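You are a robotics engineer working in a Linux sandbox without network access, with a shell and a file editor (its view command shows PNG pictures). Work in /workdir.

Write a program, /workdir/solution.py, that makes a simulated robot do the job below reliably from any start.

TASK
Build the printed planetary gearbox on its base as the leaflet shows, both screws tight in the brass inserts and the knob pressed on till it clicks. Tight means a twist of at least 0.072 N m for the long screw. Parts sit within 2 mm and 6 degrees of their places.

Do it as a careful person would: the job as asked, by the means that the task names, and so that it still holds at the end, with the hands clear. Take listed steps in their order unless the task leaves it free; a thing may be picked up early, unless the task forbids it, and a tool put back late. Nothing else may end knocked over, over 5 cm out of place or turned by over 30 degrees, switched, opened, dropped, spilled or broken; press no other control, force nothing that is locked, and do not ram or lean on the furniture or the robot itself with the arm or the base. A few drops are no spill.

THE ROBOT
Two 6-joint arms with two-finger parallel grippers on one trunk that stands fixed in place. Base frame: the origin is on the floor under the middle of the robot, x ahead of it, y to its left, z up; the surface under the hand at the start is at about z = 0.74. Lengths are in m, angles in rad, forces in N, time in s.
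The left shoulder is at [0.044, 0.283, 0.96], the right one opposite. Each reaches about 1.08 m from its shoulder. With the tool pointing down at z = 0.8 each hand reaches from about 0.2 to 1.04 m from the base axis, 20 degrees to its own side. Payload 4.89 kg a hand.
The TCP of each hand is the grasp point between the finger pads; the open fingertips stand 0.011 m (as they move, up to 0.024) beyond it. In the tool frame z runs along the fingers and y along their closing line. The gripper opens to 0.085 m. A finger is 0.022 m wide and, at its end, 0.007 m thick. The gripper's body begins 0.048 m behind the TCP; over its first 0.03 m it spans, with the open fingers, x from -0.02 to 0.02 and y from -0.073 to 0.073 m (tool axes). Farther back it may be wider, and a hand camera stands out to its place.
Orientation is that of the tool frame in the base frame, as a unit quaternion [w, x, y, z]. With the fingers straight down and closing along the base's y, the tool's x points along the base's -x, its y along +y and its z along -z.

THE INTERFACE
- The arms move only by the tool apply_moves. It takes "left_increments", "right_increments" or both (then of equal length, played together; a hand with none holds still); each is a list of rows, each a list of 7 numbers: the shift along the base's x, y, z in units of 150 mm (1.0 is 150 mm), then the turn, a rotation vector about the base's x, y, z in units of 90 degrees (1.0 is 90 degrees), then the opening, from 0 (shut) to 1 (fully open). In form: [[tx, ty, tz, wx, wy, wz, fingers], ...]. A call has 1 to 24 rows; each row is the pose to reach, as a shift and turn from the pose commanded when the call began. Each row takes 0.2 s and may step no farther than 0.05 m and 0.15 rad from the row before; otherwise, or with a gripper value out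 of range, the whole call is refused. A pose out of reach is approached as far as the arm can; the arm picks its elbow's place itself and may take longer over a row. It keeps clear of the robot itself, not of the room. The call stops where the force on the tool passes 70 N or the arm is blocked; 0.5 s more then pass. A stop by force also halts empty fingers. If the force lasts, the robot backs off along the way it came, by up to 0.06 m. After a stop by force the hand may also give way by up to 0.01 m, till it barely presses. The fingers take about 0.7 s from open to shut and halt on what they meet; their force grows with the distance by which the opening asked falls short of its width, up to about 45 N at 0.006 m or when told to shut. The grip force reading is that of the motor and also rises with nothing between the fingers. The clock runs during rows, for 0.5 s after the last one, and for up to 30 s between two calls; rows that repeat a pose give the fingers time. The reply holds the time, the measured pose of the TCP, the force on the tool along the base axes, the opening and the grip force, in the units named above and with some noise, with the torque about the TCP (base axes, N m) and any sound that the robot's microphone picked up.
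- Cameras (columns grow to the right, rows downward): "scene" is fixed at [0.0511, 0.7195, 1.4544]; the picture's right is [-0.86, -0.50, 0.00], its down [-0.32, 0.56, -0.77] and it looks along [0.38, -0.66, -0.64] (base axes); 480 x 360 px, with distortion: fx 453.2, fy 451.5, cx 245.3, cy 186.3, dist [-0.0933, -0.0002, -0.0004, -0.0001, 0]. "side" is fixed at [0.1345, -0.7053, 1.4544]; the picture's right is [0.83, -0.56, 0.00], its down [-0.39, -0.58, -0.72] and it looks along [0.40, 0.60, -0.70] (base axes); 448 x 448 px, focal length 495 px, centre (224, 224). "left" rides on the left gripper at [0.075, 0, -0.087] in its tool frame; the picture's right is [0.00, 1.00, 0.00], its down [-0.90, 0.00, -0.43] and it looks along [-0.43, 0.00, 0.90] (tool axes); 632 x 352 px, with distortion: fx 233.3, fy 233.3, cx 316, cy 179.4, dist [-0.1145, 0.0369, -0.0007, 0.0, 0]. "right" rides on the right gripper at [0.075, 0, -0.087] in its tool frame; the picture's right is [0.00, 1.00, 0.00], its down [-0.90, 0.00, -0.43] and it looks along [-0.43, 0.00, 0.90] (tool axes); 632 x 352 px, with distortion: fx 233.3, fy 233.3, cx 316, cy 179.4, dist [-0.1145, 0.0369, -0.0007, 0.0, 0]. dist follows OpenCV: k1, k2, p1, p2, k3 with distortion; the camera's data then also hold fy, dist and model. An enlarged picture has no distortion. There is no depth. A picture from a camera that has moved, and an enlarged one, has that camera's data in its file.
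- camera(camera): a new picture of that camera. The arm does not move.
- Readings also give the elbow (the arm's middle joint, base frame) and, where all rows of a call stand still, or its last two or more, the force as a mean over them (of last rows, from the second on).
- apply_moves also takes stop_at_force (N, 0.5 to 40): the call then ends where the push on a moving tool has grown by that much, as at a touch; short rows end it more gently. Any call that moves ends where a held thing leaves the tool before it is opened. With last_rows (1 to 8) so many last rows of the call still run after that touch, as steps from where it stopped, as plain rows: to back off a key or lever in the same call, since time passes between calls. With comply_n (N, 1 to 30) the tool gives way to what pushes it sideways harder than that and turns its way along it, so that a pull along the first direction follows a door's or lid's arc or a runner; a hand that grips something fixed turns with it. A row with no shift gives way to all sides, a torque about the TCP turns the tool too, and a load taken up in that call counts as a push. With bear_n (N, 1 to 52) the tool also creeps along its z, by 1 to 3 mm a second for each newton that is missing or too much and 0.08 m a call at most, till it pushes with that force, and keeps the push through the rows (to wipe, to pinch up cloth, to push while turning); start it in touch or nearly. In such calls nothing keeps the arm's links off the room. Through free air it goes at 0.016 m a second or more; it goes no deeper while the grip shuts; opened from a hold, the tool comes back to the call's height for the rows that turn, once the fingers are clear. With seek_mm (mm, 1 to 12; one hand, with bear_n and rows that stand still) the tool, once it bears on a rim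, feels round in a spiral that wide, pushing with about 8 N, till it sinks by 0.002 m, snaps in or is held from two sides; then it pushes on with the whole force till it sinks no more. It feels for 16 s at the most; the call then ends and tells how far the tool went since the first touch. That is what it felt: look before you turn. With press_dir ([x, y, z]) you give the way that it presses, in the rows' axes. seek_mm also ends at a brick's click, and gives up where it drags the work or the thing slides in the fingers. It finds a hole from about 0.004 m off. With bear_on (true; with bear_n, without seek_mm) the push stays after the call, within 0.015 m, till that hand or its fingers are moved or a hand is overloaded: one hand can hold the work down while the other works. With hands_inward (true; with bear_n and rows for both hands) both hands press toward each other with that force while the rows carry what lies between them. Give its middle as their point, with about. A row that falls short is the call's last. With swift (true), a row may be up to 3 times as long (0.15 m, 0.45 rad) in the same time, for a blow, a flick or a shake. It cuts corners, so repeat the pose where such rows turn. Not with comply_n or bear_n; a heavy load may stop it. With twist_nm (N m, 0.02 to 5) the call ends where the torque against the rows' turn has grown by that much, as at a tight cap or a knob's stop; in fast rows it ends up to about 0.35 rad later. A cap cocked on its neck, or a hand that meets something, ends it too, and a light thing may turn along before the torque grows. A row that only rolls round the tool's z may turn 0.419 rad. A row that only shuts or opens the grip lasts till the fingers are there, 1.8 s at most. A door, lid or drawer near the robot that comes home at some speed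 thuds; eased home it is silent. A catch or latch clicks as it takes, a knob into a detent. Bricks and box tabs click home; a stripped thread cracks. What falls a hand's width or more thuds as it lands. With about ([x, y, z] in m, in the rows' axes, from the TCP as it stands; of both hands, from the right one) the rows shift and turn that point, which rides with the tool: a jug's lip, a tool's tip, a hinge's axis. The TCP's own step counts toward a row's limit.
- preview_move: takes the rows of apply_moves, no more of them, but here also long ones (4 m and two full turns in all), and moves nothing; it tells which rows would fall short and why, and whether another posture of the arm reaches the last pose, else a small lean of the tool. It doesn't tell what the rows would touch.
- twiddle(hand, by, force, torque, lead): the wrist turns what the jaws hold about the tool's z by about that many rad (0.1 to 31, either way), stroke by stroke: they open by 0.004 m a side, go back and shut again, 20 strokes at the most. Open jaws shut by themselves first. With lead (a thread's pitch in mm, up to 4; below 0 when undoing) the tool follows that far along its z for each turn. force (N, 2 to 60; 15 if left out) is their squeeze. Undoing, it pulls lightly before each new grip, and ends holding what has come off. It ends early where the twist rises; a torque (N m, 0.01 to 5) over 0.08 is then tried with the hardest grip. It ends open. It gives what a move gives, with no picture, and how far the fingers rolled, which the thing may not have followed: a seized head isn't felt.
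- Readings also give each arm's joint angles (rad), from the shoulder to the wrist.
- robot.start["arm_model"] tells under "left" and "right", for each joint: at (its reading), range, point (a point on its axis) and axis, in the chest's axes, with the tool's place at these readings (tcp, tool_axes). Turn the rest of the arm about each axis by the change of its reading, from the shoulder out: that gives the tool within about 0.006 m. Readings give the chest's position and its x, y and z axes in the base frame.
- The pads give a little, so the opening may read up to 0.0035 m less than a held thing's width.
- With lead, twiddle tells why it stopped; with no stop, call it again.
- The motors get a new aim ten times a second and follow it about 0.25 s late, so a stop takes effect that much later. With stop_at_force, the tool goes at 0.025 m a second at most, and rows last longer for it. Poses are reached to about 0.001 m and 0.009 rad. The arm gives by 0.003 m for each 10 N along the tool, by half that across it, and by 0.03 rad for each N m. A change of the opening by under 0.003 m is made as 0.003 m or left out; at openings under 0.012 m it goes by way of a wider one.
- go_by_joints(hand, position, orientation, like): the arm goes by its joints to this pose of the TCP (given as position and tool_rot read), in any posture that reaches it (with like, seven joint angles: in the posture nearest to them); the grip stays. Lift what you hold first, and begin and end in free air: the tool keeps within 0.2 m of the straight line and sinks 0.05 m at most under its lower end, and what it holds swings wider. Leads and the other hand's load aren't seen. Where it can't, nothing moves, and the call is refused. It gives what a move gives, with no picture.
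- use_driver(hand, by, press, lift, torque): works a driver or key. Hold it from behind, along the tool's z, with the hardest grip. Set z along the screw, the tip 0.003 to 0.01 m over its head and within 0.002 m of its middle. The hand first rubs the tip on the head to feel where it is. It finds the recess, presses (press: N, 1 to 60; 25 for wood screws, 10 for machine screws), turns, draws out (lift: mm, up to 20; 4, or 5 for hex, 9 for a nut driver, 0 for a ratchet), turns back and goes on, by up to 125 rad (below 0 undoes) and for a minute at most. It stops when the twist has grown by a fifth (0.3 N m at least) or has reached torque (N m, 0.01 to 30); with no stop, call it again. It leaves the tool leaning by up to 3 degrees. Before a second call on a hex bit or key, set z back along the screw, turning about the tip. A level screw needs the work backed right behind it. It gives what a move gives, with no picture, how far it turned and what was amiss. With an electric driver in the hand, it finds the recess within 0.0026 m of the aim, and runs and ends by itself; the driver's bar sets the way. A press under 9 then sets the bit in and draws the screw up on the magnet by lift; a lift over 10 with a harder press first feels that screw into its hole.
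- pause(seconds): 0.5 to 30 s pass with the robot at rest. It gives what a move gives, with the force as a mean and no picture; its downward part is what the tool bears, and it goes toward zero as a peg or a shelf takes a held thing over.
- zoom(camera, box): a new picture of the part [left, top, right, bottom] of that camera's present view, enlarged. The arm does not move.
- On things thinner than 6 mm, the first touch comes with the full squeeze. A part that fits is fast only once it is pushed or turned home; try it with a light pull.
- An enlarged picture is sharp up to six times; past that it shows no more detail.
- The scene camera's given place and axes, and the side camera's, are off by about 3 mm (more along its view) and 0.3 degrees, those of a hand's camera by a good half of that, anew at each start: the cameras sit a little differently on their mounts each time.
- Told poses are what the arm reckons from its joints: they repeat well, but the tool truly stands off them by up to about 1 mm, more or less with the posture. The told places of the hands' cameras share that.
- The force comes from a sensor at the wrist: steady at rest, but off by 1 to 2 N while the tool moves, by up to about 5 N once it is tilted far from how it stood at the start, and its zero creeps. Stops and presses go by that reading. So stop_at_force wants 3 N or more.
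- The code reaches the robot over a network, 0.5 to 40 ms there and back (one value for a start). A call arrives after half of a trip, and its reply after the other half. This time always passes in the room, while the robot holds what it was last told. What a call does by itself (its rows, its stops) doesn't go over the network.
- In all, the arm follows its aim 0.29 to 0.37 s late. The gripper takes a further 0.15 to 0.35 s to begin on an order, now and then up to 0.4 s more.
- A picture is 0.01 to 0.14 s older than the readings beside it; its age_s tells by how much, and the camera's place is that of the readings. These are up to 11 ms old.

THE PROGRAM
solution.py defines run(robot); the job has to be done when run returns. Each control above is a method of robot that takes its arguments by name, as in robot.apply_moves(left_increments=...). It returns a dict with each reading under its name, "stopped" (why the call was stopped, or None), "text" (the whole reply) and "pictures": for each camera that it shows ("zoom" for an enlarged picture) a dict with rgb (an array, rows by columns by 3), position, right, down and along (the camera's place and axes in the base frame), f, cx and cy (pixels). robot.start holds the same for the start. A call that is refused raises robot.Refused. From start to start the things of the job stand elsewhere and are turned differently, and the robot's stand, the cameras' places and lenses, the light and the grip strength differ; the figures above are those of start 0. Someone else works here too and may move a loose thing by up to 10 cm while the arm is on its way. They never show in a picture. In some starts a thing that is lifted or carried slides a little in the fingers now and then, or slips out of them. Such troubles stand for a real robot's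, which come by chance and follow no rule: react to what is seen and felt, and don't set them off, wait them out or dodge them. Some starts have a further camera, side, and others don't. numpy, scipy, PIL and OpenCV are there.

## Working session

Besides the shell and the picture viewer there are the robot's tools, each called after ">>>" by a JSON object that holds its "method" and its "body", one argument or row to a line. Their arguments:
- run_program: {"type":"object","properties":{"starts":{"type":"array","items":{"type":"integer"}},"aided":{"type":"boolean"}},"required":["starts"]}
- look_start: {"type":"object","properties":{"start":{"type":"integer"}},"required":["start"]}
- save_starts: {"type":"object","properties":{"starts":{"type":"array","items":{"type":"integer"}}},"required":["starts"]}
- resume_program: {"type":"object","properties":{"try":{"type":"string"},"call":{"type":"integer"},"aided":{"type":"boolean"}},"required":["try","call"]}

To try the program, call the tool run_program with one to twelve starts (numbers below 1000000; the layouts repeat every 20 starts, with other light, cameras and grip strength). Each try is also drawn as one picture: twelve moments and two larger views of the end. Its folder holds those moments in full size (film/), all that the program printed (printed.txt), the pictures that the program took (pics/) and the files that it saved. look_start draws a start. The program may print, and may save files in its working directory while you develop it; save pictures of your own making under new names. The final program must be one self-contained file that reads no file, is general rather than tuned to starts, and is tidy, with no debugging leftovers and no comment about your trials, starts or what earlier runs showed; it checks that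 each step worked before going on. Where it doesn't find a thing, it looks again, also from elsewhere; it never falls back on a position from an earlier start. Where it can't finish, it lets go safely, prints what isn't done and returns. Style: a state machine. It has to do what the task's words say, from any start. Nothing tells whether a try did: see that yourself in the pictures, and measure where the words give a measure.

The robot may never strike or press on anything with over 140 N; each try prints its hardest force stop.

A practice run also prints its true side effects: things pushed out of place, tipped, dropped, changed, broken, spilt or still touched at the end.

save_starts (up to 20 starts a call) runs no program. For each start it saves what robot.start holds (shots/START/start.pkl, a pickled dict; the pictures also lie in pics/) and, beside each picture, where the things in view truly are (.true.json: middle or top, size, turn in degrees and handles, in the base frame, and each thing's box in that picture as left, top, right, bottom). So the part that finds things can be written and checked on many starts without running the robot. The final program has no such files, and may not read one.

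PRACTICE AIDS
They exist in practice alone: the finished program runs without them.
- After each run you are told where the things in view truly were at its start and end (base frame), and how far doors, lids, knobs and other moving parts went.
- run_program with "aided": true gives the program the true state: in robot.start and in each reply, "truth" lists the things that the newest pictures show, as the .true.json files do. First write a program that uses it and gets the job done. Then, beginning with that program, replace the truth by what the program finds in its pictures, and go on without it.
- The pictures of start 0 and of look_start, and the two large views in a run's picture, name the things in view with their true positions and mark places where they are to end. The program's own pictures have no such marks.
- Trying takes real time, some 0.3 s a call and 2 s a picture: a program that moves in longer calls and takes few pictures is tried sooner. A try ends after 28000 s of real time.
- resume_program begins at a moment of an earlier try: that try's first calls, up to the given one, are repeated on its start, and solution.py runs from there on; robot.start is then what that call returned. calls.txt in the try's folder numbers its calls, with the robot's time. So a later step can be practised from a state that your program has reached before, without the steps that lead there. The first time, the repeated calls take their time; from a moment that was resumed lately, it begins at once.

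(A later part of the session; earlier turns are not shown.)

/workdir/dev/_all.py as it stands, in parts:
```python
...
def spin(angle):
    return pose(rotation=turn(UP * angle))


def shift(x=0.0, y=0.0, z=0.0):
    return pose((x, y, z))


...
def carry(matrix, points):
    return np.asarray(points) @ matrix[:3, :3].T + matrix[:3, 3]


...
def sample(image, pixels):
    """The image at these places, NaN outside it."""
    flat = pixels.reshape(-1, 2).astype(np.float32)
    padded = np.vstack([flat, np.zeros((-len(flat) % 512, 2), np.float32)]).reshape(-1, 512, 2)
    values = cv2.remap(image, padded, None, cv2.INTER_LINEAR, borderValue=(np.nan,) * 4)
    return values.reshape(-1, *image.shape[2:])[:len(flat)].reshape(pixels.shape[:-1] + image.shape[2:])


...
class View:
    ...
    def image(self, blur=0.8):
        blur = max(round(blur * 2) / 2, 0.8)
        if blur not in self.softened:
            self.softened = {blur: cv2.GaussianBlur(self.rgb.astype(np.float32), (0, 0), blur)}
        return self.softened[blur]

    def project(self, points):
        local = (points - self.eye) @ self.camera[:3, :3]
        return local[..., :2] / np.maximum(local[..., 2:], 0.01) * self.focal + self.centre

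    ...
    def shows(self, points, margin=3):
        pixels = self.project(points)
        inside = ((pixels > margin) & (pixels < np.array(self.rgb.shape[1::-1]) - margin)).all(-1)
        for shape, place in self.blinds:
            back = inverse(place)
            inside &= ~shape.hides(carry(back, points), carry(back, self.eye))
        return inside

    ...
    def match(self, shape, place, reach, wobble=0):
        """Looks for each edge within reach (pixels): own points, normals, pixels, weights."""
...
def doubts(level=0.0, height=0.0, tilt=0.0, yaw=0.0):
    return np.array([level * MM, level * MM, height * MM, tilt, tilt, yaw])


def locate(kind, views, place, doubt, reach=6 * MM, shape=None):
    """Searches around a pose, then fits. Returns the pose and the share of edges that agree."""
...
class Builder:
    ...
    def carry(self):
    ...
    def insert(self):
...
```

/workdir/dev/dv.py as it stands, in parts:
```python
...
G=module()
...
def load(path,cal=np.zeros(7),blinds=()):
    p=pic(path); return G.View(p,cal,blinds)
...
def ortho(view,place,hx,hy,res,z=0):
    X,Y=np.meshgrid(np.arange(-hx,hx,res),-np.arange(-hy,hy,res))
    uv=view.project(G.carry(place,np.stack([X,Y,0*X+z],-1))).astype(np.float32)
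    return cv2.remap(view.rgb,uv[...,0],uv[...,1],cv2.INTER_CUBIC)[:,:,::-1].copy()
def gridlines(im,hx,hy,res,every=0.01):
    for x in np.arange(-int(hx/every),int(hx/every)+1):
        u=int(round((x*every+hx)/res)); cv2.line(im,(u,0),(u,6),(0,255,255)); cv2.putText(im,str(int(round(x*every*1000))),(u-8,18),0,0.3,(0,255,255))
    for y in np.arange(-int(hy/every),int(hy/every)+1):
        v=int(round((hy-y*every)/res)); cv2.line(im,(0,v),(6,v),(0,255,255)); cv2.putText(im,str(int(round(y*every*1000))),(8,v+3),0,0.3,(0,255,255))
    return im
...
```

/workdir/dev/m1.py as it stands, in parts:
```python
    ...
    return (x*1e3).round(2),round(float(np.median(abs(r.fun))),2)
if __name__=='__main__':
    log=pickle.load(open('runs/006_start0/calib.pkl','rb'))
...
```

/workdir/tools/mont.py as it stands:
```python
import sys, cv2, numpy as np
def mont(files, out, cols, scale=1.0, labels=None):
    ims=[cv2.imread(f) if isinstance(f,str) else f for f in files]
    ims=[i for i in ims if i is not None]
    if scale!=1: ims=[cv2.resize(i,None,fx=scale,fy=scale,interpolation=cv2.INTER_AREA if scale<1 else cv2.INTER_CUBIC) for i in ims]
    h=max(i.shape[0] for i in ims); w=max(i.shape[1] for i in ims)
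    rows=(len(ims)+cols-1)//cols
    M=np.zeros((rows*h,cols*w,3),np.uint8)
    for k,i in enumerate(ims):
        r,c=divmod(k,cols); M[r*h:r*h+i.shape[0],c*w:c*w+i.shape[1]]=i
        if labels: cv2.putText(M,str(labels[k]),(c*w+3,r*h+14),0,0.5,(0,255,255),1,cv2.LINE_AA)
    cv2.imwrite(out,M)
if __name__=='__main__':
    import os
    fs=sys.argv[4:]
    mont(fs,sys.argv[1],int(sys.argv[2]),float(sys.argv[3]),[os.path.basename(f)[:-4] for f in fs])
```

```bash
cd /workdir; cat > tools/lg.sh <<'E'
#!/bin/bash
# compact log view
grep -v "stopped in row.*force on the tool changed" /workdir/runs/$1/log.txt | sed 's/  */ /g; s/\[ /[/' | cut -c1-${2:-150}
E
chmod +x tools/lg.sh; tools/lg.sh 017_start0 | awk '/== choose \[dowel 1/{p=1} p' | head -90; tools/lg.sh 017_start8 | tail -22;  tools/lg.sh 017_start4 | tail -22
```

```text
== choose [dowel 1] call 142 t=249 real 294
== pick [dowel 1] call 142 t=249 real 296
 pick #146 [320.21 -169.55 745.83] yaw -80.8 tilt 0.0 share 0.84 moved -1.10 1.01 -1.49
 go<pick #147 r [320.20 -169.80 849.60] yaw 14.8 tilt 0.2 err -0.0 -0.3 0.3 F 0.5 -0.2 0.4 w 13.6 
 go<pick #148 r [321.10 -169.40 822.00] yaw 14.8 tilt 0.2 err 0.9 0.1 -0.3 F 0.3 -0.7 1.0 w 13.6 
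 set_fingers<pick #149 r [321.10 -169.40 822.00] yaw 14.8 tilt 0.2 err 0.9 0.1 -0.3 F 0.1 -0.7 1.2 w 4.8 
 go<pick #150 r [320.70 -169.60 862.20] yaw 14.8 tilt 0.2 err 0.5 -0.1 -0.1 F -0.2 -1.0 0.2 w 4.8 
 go<pick #151 r [320.50 -169.70 897.40] yaw 14.8 tilt 0.2 err 0.3 -0.2 0.1 F -0.4 -0.8 0.8 w 4.8 
 measure_grasp #152 [319.84 -169.99 821.22] yaw -80.8 tilt 0.2 share 0.64 moved 0.20 -0.04 -0.01
== carry [dowel 1] call 152 t=265 real 311
 measure_grasp #154 [382.08 26.39 815.14] yaw -79.0 tilt 0.7 share 0.80 moved -0.24 -0.06 0.01
 measure_stack #155 [395.81 -2.45 740.04] yaw 71.1 tilt 0.0 share 0.98 moved -0.10 -0.11 -0.00
== insert [dowel 1] call 155 t=268 real 317
 go<insert #156 r [383.00 26.40 849.20] yaw 16.6 tilt 0.3 err 0.6 0.2 -0.0 F 0.4 -0.6 0.5 w 4.8 
 settle<insert #157 r [383.00 26.40 848.80] yaw 16.6 tilt 0.3 err 0.8 0.5 -0.4 F -0.2 -0.7 0.7 w 4.8 
 settle<insert #158 r [382.80 26.30 849.40] yaw 16.6 tilt 0.3 err 0.9 0.6 -0.1 F -0.6 -0.8 0.3 w 4.8 
 go<insert #159 r [382.30 26.40 826.10] yaw 16.6 tilt 0.3 err 0.4 0.7 4.6 F 0.9 -1.0 0.4 w 4.8 STOP
 left -0.11
== release [dowel 1] call 159 t=277 real 326
 set_fingers<release #160 r [382.30 26.40 826.10] yaw 16.6 tilt 0.3 err 0.4 0.7 0.0 F 0.7 -1.0 0.2 w 12.8 
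 go<release #161 r [382.40 26.10 856.20] yaw 16.6 tilt 0.3 err 0.5 0.4 0.1 F 0.3 0.1 -0.1 w 12.8 
 go<release #162 r [382.60 25.20 886.30] yaw 16.6 tilt 0.3 err 0.7 -0.5 0.2 F 0.4 -0.7 0.6 w 12.8 
== check [dowel 1] call 162 t=282 real 330
 check #163 [381.82 26.35 750.17] yaw -78.9 tilt 0.1 share 0.71 moved 0.01 0.23 0.14
== choose [dowel 2] call 163 t=282 real 331
== pick [dowel 2] call 163 t=282 real 332
 pick #167 [325.84 -204.04 747.02] yaw -80.8 tilt 0.1 share 0.80 moved -1.10 1.06 -0.31
 go<pick #168 r [326.20 -203.80 850.70] yaw 15.2 tilt 0.2 err 0.4 0.4 0.3 F 0.6 -0.2 0.5 w 12.8 
 go<pick #169 r [326.50 -203.80 823.50] yaw 15.2 tilt 0.2 err 0.7 0.4 0.1 F 0.1 -0.2 0.9 w 12.8 
 set_fingers<pick #170 r [326.50 -203.80 823.50] yaw 15.2 tilt 0.2 err 0.7 0.4 0.1 F 0.1 -0.2 1.0 w 4.8 
 go<pick #171 r [326.00 -204.00 863.10] yaw 15.2 tilt 0.2 err 0.2 0.2 -0.3 F 0.4 -0.7 0.4 w 4.8 
 go<pick #172 r [326.60 -203.50 898.20] yaw 15.2 tilt 0.2 err 0.8 0.7 -0.2 F 0.1 -0.6 0.4 w 4.8 
 measure_grasp #173 [325.44 -204.11 821.67] yaw -80.8 tilt 0.3 share 0.63 moved -0.43 -0.37 -0.04
== carry [dowel 2] call 173 t=298 real 346
 measure_grasp #175 [410.30 -30.62 814.77] yaw -78.8 tilt 0.2 share 0.74 moved 0.03 0.17 -0.01
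 measure_stack #176 [395.90 -2.41 740.02] yaw 71.1 tilt 0.0 share 0.93 moved 0.10 0.04 -0.01
== insert [dowel 2] call 176 t=301 real 351
 go<insert #177 r [411.60 -30.50 849.30] yaw 17.1 tilt 0.3 err 0.5 0.4 -0.3 F 0.0 0.1 0.8 w 4.8 
 settle<insert #178 r [411.80 -30.90 849.60] yaw 17.1 tilt 0.3 err 0.8 0.4 -0.1 F -0.2 0.0 0.6 w 4.8 
 settle<insert #179 r [411.70 -30.90 849.60] yaw 17.1 tilt 0.3 err 1.0 0.5 -0.1 F -0.5 0.1 0.6 w 4.8 
 settle<insert #180 r [411.30 -31.30 849.40] yaw 17.1 tilt 0.3 err 0.8 0.3 -0.3 F -0.1 0.1 0.6 w 4.8 
 go<insert #181 r [410.70 -31.20 827.50] yaw 17.1 tilt 0.3 err 0.2 0.4 5.8 F -0.5 -0.3 1.9 w 4.8 STOP
 left 0.94
== release [dowel 2] call 181 t=312 real 361
 set_fingers<release #182 r [410.70 -31.20 827.50] yaw 17.1 tilt 0.3 err 0.2 0.4 0.0 F -0.1 -0.4 1.1 w 12.8 
 go<release #183 r [411.30 -31.40 857.70] yaw 17.1 tilt 0.3 err 0.8 0.2 0.2 F 0.6 -0.4 0.2 w 12.8 
 go<release #184 r [411.10 -31.40 887.40] yaw 17.1 tilt 0.3 err 0.6 0.2 -0.1 F 0.7 -0.4 0.8 w 12.8 
== check [dowel 2] call 184 t=316 real 364
 check #185 [410.15 -31.04 750.26] yaw -78.9 tilt 0.2 share 0.72 moved 0.25 -0.06 0.24
== choose [the lower ring] call 185 t=316 real 365
== pick [the lower ring] call 185 t=316 real 365
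 pick #189 [452.87 155.35 740.14] yaw 43.1 tilt 0.2 share 0.98 moved -1.04 0.72 -0.90
 go<pick #190 r [453.90 155.30 787.90] yaw 43.4 tilt 0.2 err 1.0 -0.1 0.3 F 0.3 -0.9 0.7 w 70.4 
 settle<pick #191 r [453.00 156.20 787.40] yaw 43.4 tilt 0.2 err 0.8 0.8 -0.0 F 0.1 -1.0 1.1 w 70.4 
 settle<pick #192 r [453.00 155.40 787.90] yaw 43.4 tilt 0.2 err 0.8 0.6 0.3 F 0.7 -0.3 0.3 w 70.4 
 go<pick #193 r [453.10 155.30 767.60] yaw 43.4 tilt 0.2 err 0.9 0.5 -0.0 F 0.1 -0.6 1.4 w 70.4 
 set_fingers<pick #194 r [453.10 155.30 767.90] yaw 43.4 tilt 0.2 err 0.9 0.5 0.3 F 0.1 -0.6 1.5 w 58.0 
 go<pick #195 r [453.00 155.10 807.60] yaw 43.4 tilt 0.2 err 0.8 0.3 -0.0 F 0.2 -0.2 0.4 w 58.0 
 go<pick #196 r [453.00 155.10 842.10] yaw 43.4 tilt 0.2 err 0.8 0.3 -0.5 F 0.1 -0.3 0.5 w 58.0 
 measure_grasp #197 [452.79 155.59 814.52] yaw 43.3 tilt 0.1 share 0.83 moved -0.14 0.53 0.18
== carry [the lower ring] call 197 t=336 real 381
 measure_grasp #199 [402.86 17.74 872.46] yaw 71.2 tilt 0.0 share 0.85 moved 0.17 -0.33 -0.26
 measure_stack #200 [396.00 -2.51 740.00] yaw 71.0 tilt 0.0 share 0.85 moved 0.10 -0.10 -0.02
== insert [the lower ring] call 200 t=339 real 386
 go<insert #201 r [396.50 -2.70 858.90] yaw 71.2 tilt 0.1 err 0.3 -0.2 0.1 F 0.6 -0.3 -0.1 w 58.0 
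 settle<insert #202 r [396.50 -2.60 858.50] yaw 71.2 tilt 0.1 err 0.6 -0.2 -0.3 F 0.6 -0.4 -0.0 w 58.0 
 settle<insert #203 r [396.50 -2.60 859.20] yaw 71.2 tilt 0.1 err 0.8 -0.2 0.2 F 0.5 -0.0 0.2 w 58.0 
 settle<insert #204 r [396.50 -2.00 858.80] yaw 71.2 tilt 0.1 err 1.1 0.4 0.0 F 0.1 -0.3 0.5 w 58.0 
 settle<insert #205 r [395.80 -2.40 858.20] yaw 71.2 tilt 0.1 err 0.6 0.4 -0.6 F 0.7 0.5 0.5 w 58.0 
 go<insert #207 r [395.80 -1.60 819.60] yaw 71.2 tilt 0.0 err 0.6 1.2 26.8 F 0.7 -0.5 1.6 w 58.0 STOP
 left 21.76
 insert #208 r [395.90 -2.50 819.10] yaw 70.8 tilt 0.2 err 0.7 0.3 0.5 F 0.8 0.4 3.8 w 58.0 
 go<insert #209 r [395.70 -2.00 819.00] yaw 70.8 tilt 0.0 err 0.5 0.8 26.2 F 0.4 0.2 4.0 w 58.0 STOP
 left 21.16
 insert #210 r [395.50 -2.20 818.90] yaw 71.0 tilt 0.2 err 0.3 0.6 0.9 F 0.4 0.7 3.9 w 58.0 
 go<insert #211 r [396.10 -1.70 818.60] yaw 71.0 tilt 0.1 err 0.9 1.1 25.8 F 0.4 0.4 2.7 w 58.0 STOP
 left 20.76
 insert #212 r [395.60 -2.60 818.70] yaw 70.9 tilt 0.2 err 0.4 0.2 1.1 F 0.4 0.5 4.8 w 58.0 
 go<insert #213 r [396.00 -2.00 818.30] yaw 71.0 tilt 0.4 err 0.8 0.8 25.5 F 0.2 -0.2 2.6 w 58.0 STOP
 left 20.46
 insert #214 r [395.70 -2.70 818.30] yaw 71.0 tilt 0.3 err 0.5 0.1 1.0 F -0.2 1.3 4.6 w 58.0 
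 go<insert #215 r [396.00 -2.20 818.50] yaw 71.0 tilt 0.2 err 0.8 0.6 25.7 F 0.4 1.1 3.0 w 58.0 STOP
 left 20.66
 insert #216 r [395.90 -2.80 818.50] yaw 71.0 tilt 0.3 err 0.7 -0.0 1.0 F -1.0 0.5 5.2 w 58.0 
 go<insert #217 r [396.00 -2.10 818.70] yaw 71.0 tilt 0.4 err 0.8 0.7 25.9 F -0.3 -0.4 3.2 w 58.0 STOP
 left 20.86
 insert #218 r [395.50 -2.40 818.60] yaw 71.0 tilt 0.3 err 0.3 0.4 0.9 F 0.1 0.5 3.2 w 58.0 
Traceback (most recent call last):
 File "/workdir/dev/wrap.py", line 91, in main
 try: B.run(state)
Traceback (most recent call last):
 File "/workdir/dev/wrap.py", line 91, in main
 try: B.run(state)
 ~~~~~^^^^^^^
 File "/workdir/dev/_all.py", line 1218, in run
 state = getattr(self, state)()
 File "/workdir/dev/wrap.py", line 83, in f
 out=fn(self)
 File "/workdir/dev/_all.py", line 1135, in carry
 self.travel(self.clear_above(shift(z=step.entry + 0.045) @ self.goal @ inverse(self.grasp) @ shift(-back)))
 ~~~~~~~~~~~^^^^^^^^^^^^^^^^^^^^^^^^^^^^^^^^^^^^^^^^^^^^^^^^^^^^^^^^^^^^^^^^^^^^^^^^^^^^^^^^^^^^^^^^^^^^^^^^
 File "/workdir/dev/_all.py", line 905, in travel
 if not hand.go(*ends, goal, step=0.04 if self.grasp is None else 0.025):
 ~~~~~~~^^^^^^^^^^^^^^^^^^^^^^^^^^^^^^^^^^^^^^^^^^^^^^^^^^^^^^^^^
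 File "/workdir/dev/_all.py", line 721, in go
 arrived = self.play(poses[1:] + poses[-1:] * 2, **options)
 File "/workdir/dev/wrap.py", line 59, in logplay
 ok=play(s,poses,**o); return ok
 File "/workdir/dev/_all.py", line 712, in play
 raise Slipped("it left the fingers")
gearbox.Slipped: it left the fingers
END index 0 calls 40 real 132 cpu 31 Slipped('it left the fingers')
 go<release #115 r [397.40 -104.80 867.40] yaw -14.8 tilt 0.6 err 0.2 -0.6 -0.3 F 0.2 0.4 0.1 w 22.5 
== check [planet 2 of stage 1] call 115 t=208 real 251
 check #116 [397.44 -104.46 780.39] yaw -30.0 tilt 0.3 share 0.96 moved -0.07 0.02 -0.61
== choose [planet 3 of stage 1] call 116 t=208 real 252
== pick [planet 3 of stage 1] call 116 t=208 real 254
 pick #120 [524.60 -157.60 740.15] yaw 0.0 tilt 0.2 share 0.99 moved 1.21 -2.10 0.26
 go<pick #121 r [524.80 -158.20 780.50] yaw 15.1 tilt 0.2 err 0.2 -0.6 -0.1 F 0.5 0.4 -0.5 w 25.2 
 settle<pick #122 r [524.80 -157.60 780.40] yaw 15.1 tilt 0.2 err 0.4 -0.4 -0.2 F 0.7 0.4 -0.4 w 25.2 
 go<pick #123 r [524.70 -157.30 767.40] yaw 15.1 tilt 0.2 err 0.3 -0.1 -0.2 F 0.8 0.4 -0.2 w 25.2 
 set_fingers<pick #124 r [524.70 -157.30 767.40] yaw 15.1 tilt 0.2 err 0.3 -0.1 -0.2 F 0.7 0.4 -0.2 w 0.0 
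Traceback (most recent call last):
 File "/workdir/dev/wrap.py", line 91, in main
 try: B.run(state)
 ~~~~~^^^^^^^
 File "/workdir/dev/_all.py", line 1218, in run
 state = getattr(self, state)()
 File "/workdir/dev/wrap.py", line 83, in f
 out=fn(self)
 File "/workdir/dev/_all.py", line 1049, in pick
 raise Trouble("the fingers did not close on the part")
gearbox.Trouble: the fingers did not close on the part
END index 4 calls 124 real 266 cpu 41 Trouble('the fingers did not close on the part')
```

```bash
cd /workdir; python tools/mont.py /tmp/a.jpg 2 1.0 $(ls runs/017_start0/pics/*zoom.png | tail -3) $(ls runs/017_start7/pics/*zoom.png | tail -1) $(ls runs/017_start4/pics/*zoom.png | tail -2)
```

```text
(no output)
```

View /tmp/a.jpg

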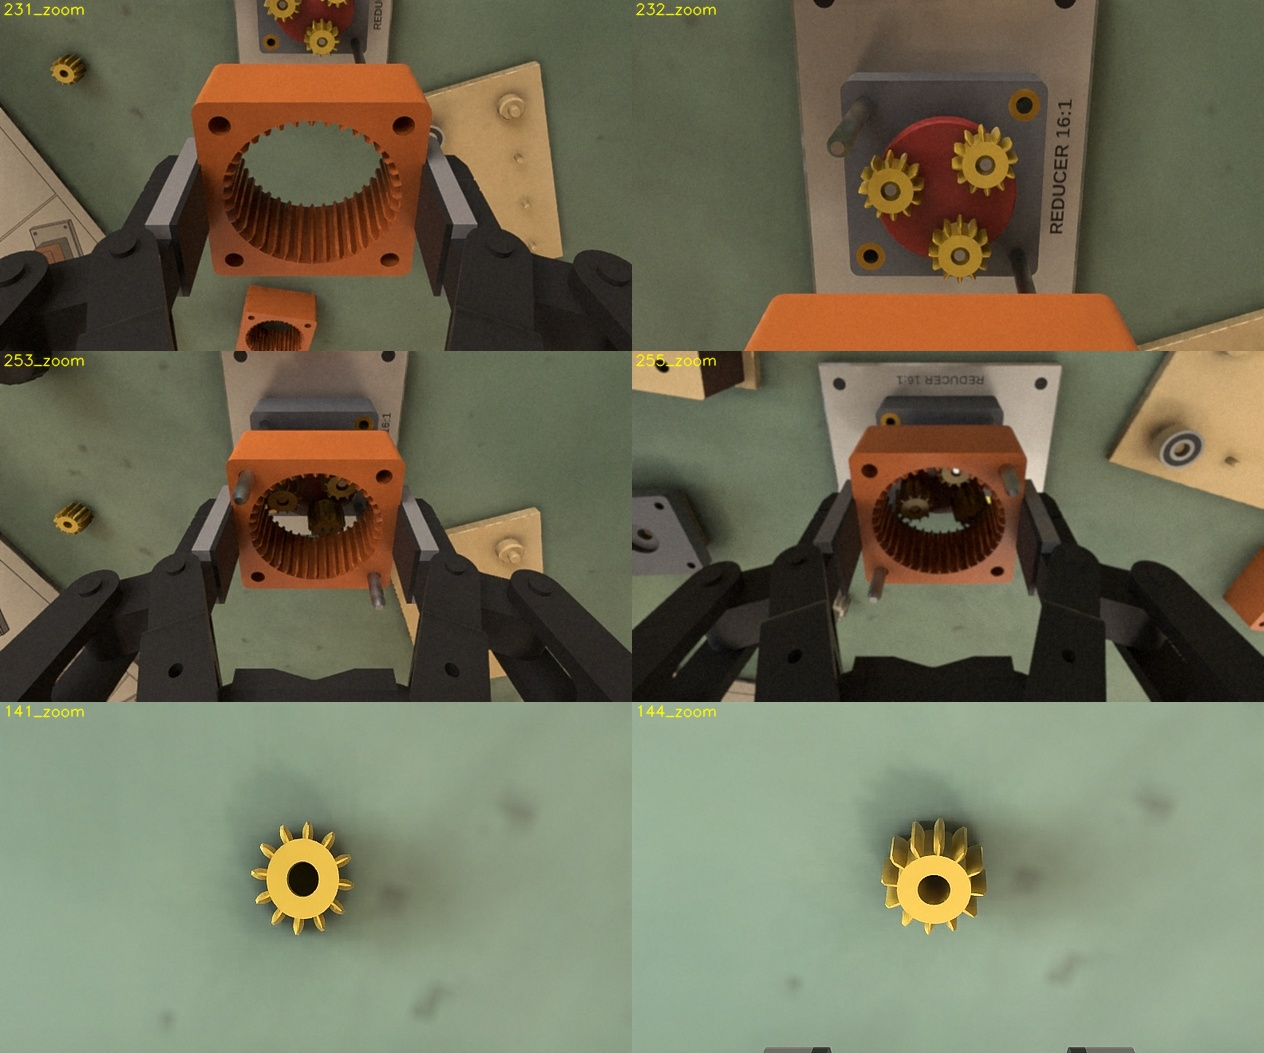

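```bash
cd /workdir; cat > dev/m5.py <<'E'
import sys; sys.path.insert(0,'/workdir/dev')
from dv import *
import re
def mount(run):
    l=[l for l in open(f'/workdir/runs/{run}/log.txt') if 'mount right' in l][0]
    return np.array(re.search(r'\[(.*?)\]',l).group(1).split(),float)*1e-3
def picof(run,call):
    fs=sorted(glob.glob(f'/workdir/runs/{run}/pics/*zoom.png'))
    calls=[int(l.split()[0]) for l in open(f'/workdir/runs/{run}/calls.txt') if 'zoom' in l]
    return fs[len(fs)-len(calls)+calls.index(call)]
def view(run,call): return load(picof(run,call),mount(run))
if __name__=='__main__':
    ims=[]
    for c in (118,120):
        v=view('017_start4',c); p,_=G.locate(G.PLANET,[v],G.shift(0.5246,-0.1576,0.74),G.doubts(2,0.01,0,0))
        ims.append(gridlines(ortho(v,p,0.011,0.011,0.00003,0.011),0.011,0.011,0.00003,0.002))
    for c in (187,189):
        v=view('017_start0',c); p,_=G.locate(G.RING,[v],G.shift(0.45287,0.15535,0.74)@G.spin(np.radians(43.1)),G.doubts(2,0.01,0,0.02))
        ims.append(gridlines(ortho(v,p,0.033,0.033,0.00009,0.024),0.033,0.033,0.00009,0.005))
    mont(ims,'/tmp/a.jpg',2)
E
python dev/m5.py
```

```text
(no output)
```

View /tmp/a.jpg

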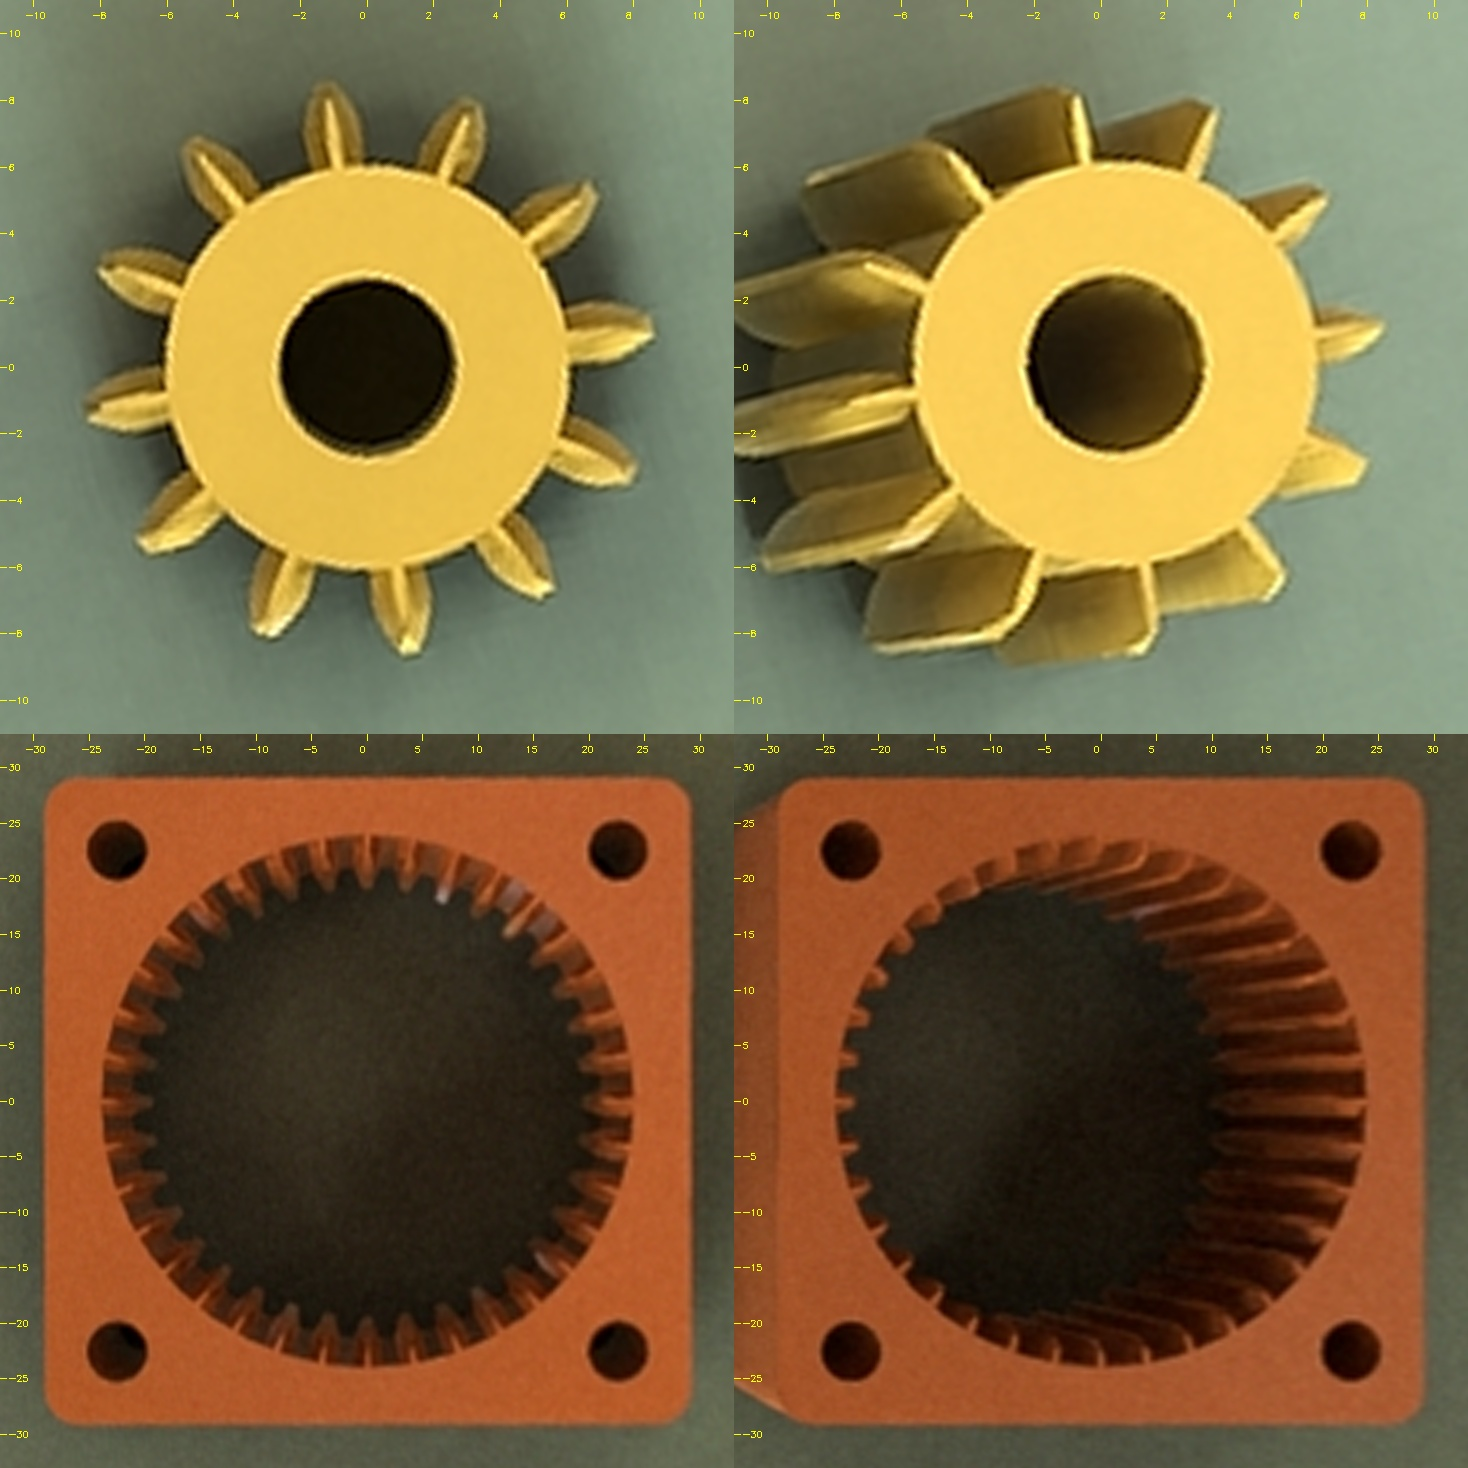

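```bash
cd /workdir; cat > dev/m6.py <<'E'
from m5 import *
MM=1e-3
def phase(views,kind,place,top=12):
    ang=np.radians(np.arange(0,360,0.5)); tot=0; n=0
    for v in views:
        for r,z in ((6.5,top),(7.0,top-0.05),(7.5,top-0.2),(8.0,top-0.5)):
            pts=np.column_stack([r*np.cos(ang),r*np.sin(ang),0*ang+z])*MM
            w=G.carry(place,pts)
            b=np.log(G.sample(v.image(),v.project(w))[:,:2].mean(1)+8); b[~v.shows(w)]=np.nan
            k=9
            ridge=np.nan_to_num(np.tanh(np.minimum(b-np.roll(b,k),b-np.roll(b,-k))/0.2))
            tot=tot+np.maximum(ridge,0).reshape(12,60).mean(0); n+=1
    tot=tot/n
    z=(np.maximum(tot-tot.mean(),0)*np.exp(1j*ang[:60]*12)).sum()
    return np.degrees(np.angle(z)/12), tot.max()-np.median(tot)
for run in ('017_start0','017_start4','017_start7'):
    cur=None
    for l in open(f'/workdir/runs/{run}/log.txt'):
        if l.startswith('=='): cur=l
        m=re.match(r'\s+(pick|measure_grasp|check)\s+#(\d+) \[(.*?)\] yaw\s+(\S+)',l)
        if m and 'planet' in cur:
            p=G.shift(*np.array(m[3].split(),float)*MM)@G.spin(np.radians(float(m[4]))); c=int(m[2])
            for cc in ([c-2,c] if m[1]=='pick' else [c]):
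                v=view(run,cc); q,_=G.fit(G.PLANET.shape,[v],p,G.doubts(1,0.01,0,0))
                print(run,m[1],cc,'%.1f %.2f'%phase([v],G.PLANET,q))
E
cd dev; python m6.py
```

```text
017_start0 pick 79 -4.3 0.51
017_start0 pick 81 -4.2 0.51
017_start0 measure_grasp 87 -3.7 0.30
017_start0 measure_grasp 89 -0.1 0.08
017_start0 check 98 -3.4 0.29
017_start0 pick 100 -4.9 0.57
017_start0 pick 102 -4.9 0.62
017_start0 measure_grasp 108 -5.0 0.21
017_start0 measure_grasp 110 -2.9 0.19
017_start0 check 118 -4.5 0.48
017_start0 pick 120 7.7 0.44
017_start0 pick 122 7.8 0.50
017_start0 measure_grasp 128 8.0 0.22
017_start0 measure_grasp 130 7.0 0.30
017_start0 check 142 7.5 0.68
017_start4 pick 73 10.0 0.61
017_start4 pick 75 10.1 0.66
017_start4 measure_grasp 81 10.1 0.36
017_start4 measure_grasp 83 10.2 0.30
017_start4 check 96 10.2 0.56
017_start4 pick 98 -11.7 0.55
017_start4 pick 100 -11.7 0.59
017_start4 measure_grasp 106 -11.6 0.39
017_start4 measure_grasp 108 -12.4 0.21
017_start4 check 116 -11.8 0.75
017_start4 pick 118 8.4 0.57
017_start4 pick 120 8.4 0.60
017_start7 pick 79 -5.6 0.74
017_start7 pick 81 -5.6 0.73
017_start7 measure_grasp 87 -5.1 0.36
017_start7 measure_grasp 89 -4.6 0.25
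017_start7 check 98 -5.0 0.66
017_start7 pick 100 9.7 0.85
017_start7 pick 102 9.6 0.81
017_start7 measure_grasp 108 9.5 0.33
017_start7 measure_grasp 110 9.5 0.36
017_start7 check 118 9.3 0.78
017_start7 pick 120 9.2 0.83
017_start7 pick 122 9.3 0.78
017_start7 measure_grasp 129 9.7 0.30
017_start7 measure_grasp 131 7.4 0.09
017_start7 check 139 9.1 0.61
```

```bash
cd /workdir; ls runs/005_start0/pics runs/006_start0/pics | grep png | tr '\n' ' '; python tools/mont.py /tmp/a.jpg 5 0.5 runs/004_start0/pics/*zoom.png runs/005_start0/pics/*zoom.png
```

```text
000_left.png 000_right.png 000_scene.png 000_side.png 006_zoom.png 007_zoom.png 008_zoom.png 009_zoom.png 010_zoom.png 011_zoom.png 016_zoom.png 017_zoom.png 018_zoom.png 022_zoom.png 027_zoom.png 028_zoom.png 033_zoom.png 034_zoom.png 036_zoom.png 037_zoom.png 000_left.png 000_right.png 000_scene.png 000_side.png 008_zoom.png 012_zoom.png 015_zoom.png 019_zoom.png 022_zoom.png 025_zoom.png 029_zoom.png 032_zoom.png 036_zoom.png 039_zoom.png 043_zoom.png 046_zoom.png 050_zoom.png 053_zoom.png 057_zoom.png 061_zoom.png 064_zoom.png 074_zoom.png 078_zoom.png 081_zoom.png 084_zoom.png 088_zoom.png 091_zoom.png 095_zoom.png 098_zoom.png 102_zoom.png 105_zoom.png 109_zoom.png 112_zoom.png 116_zoom.png 119_zoom.png 123_zoom.png 126_zoom.png 130_zoom.png 
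```

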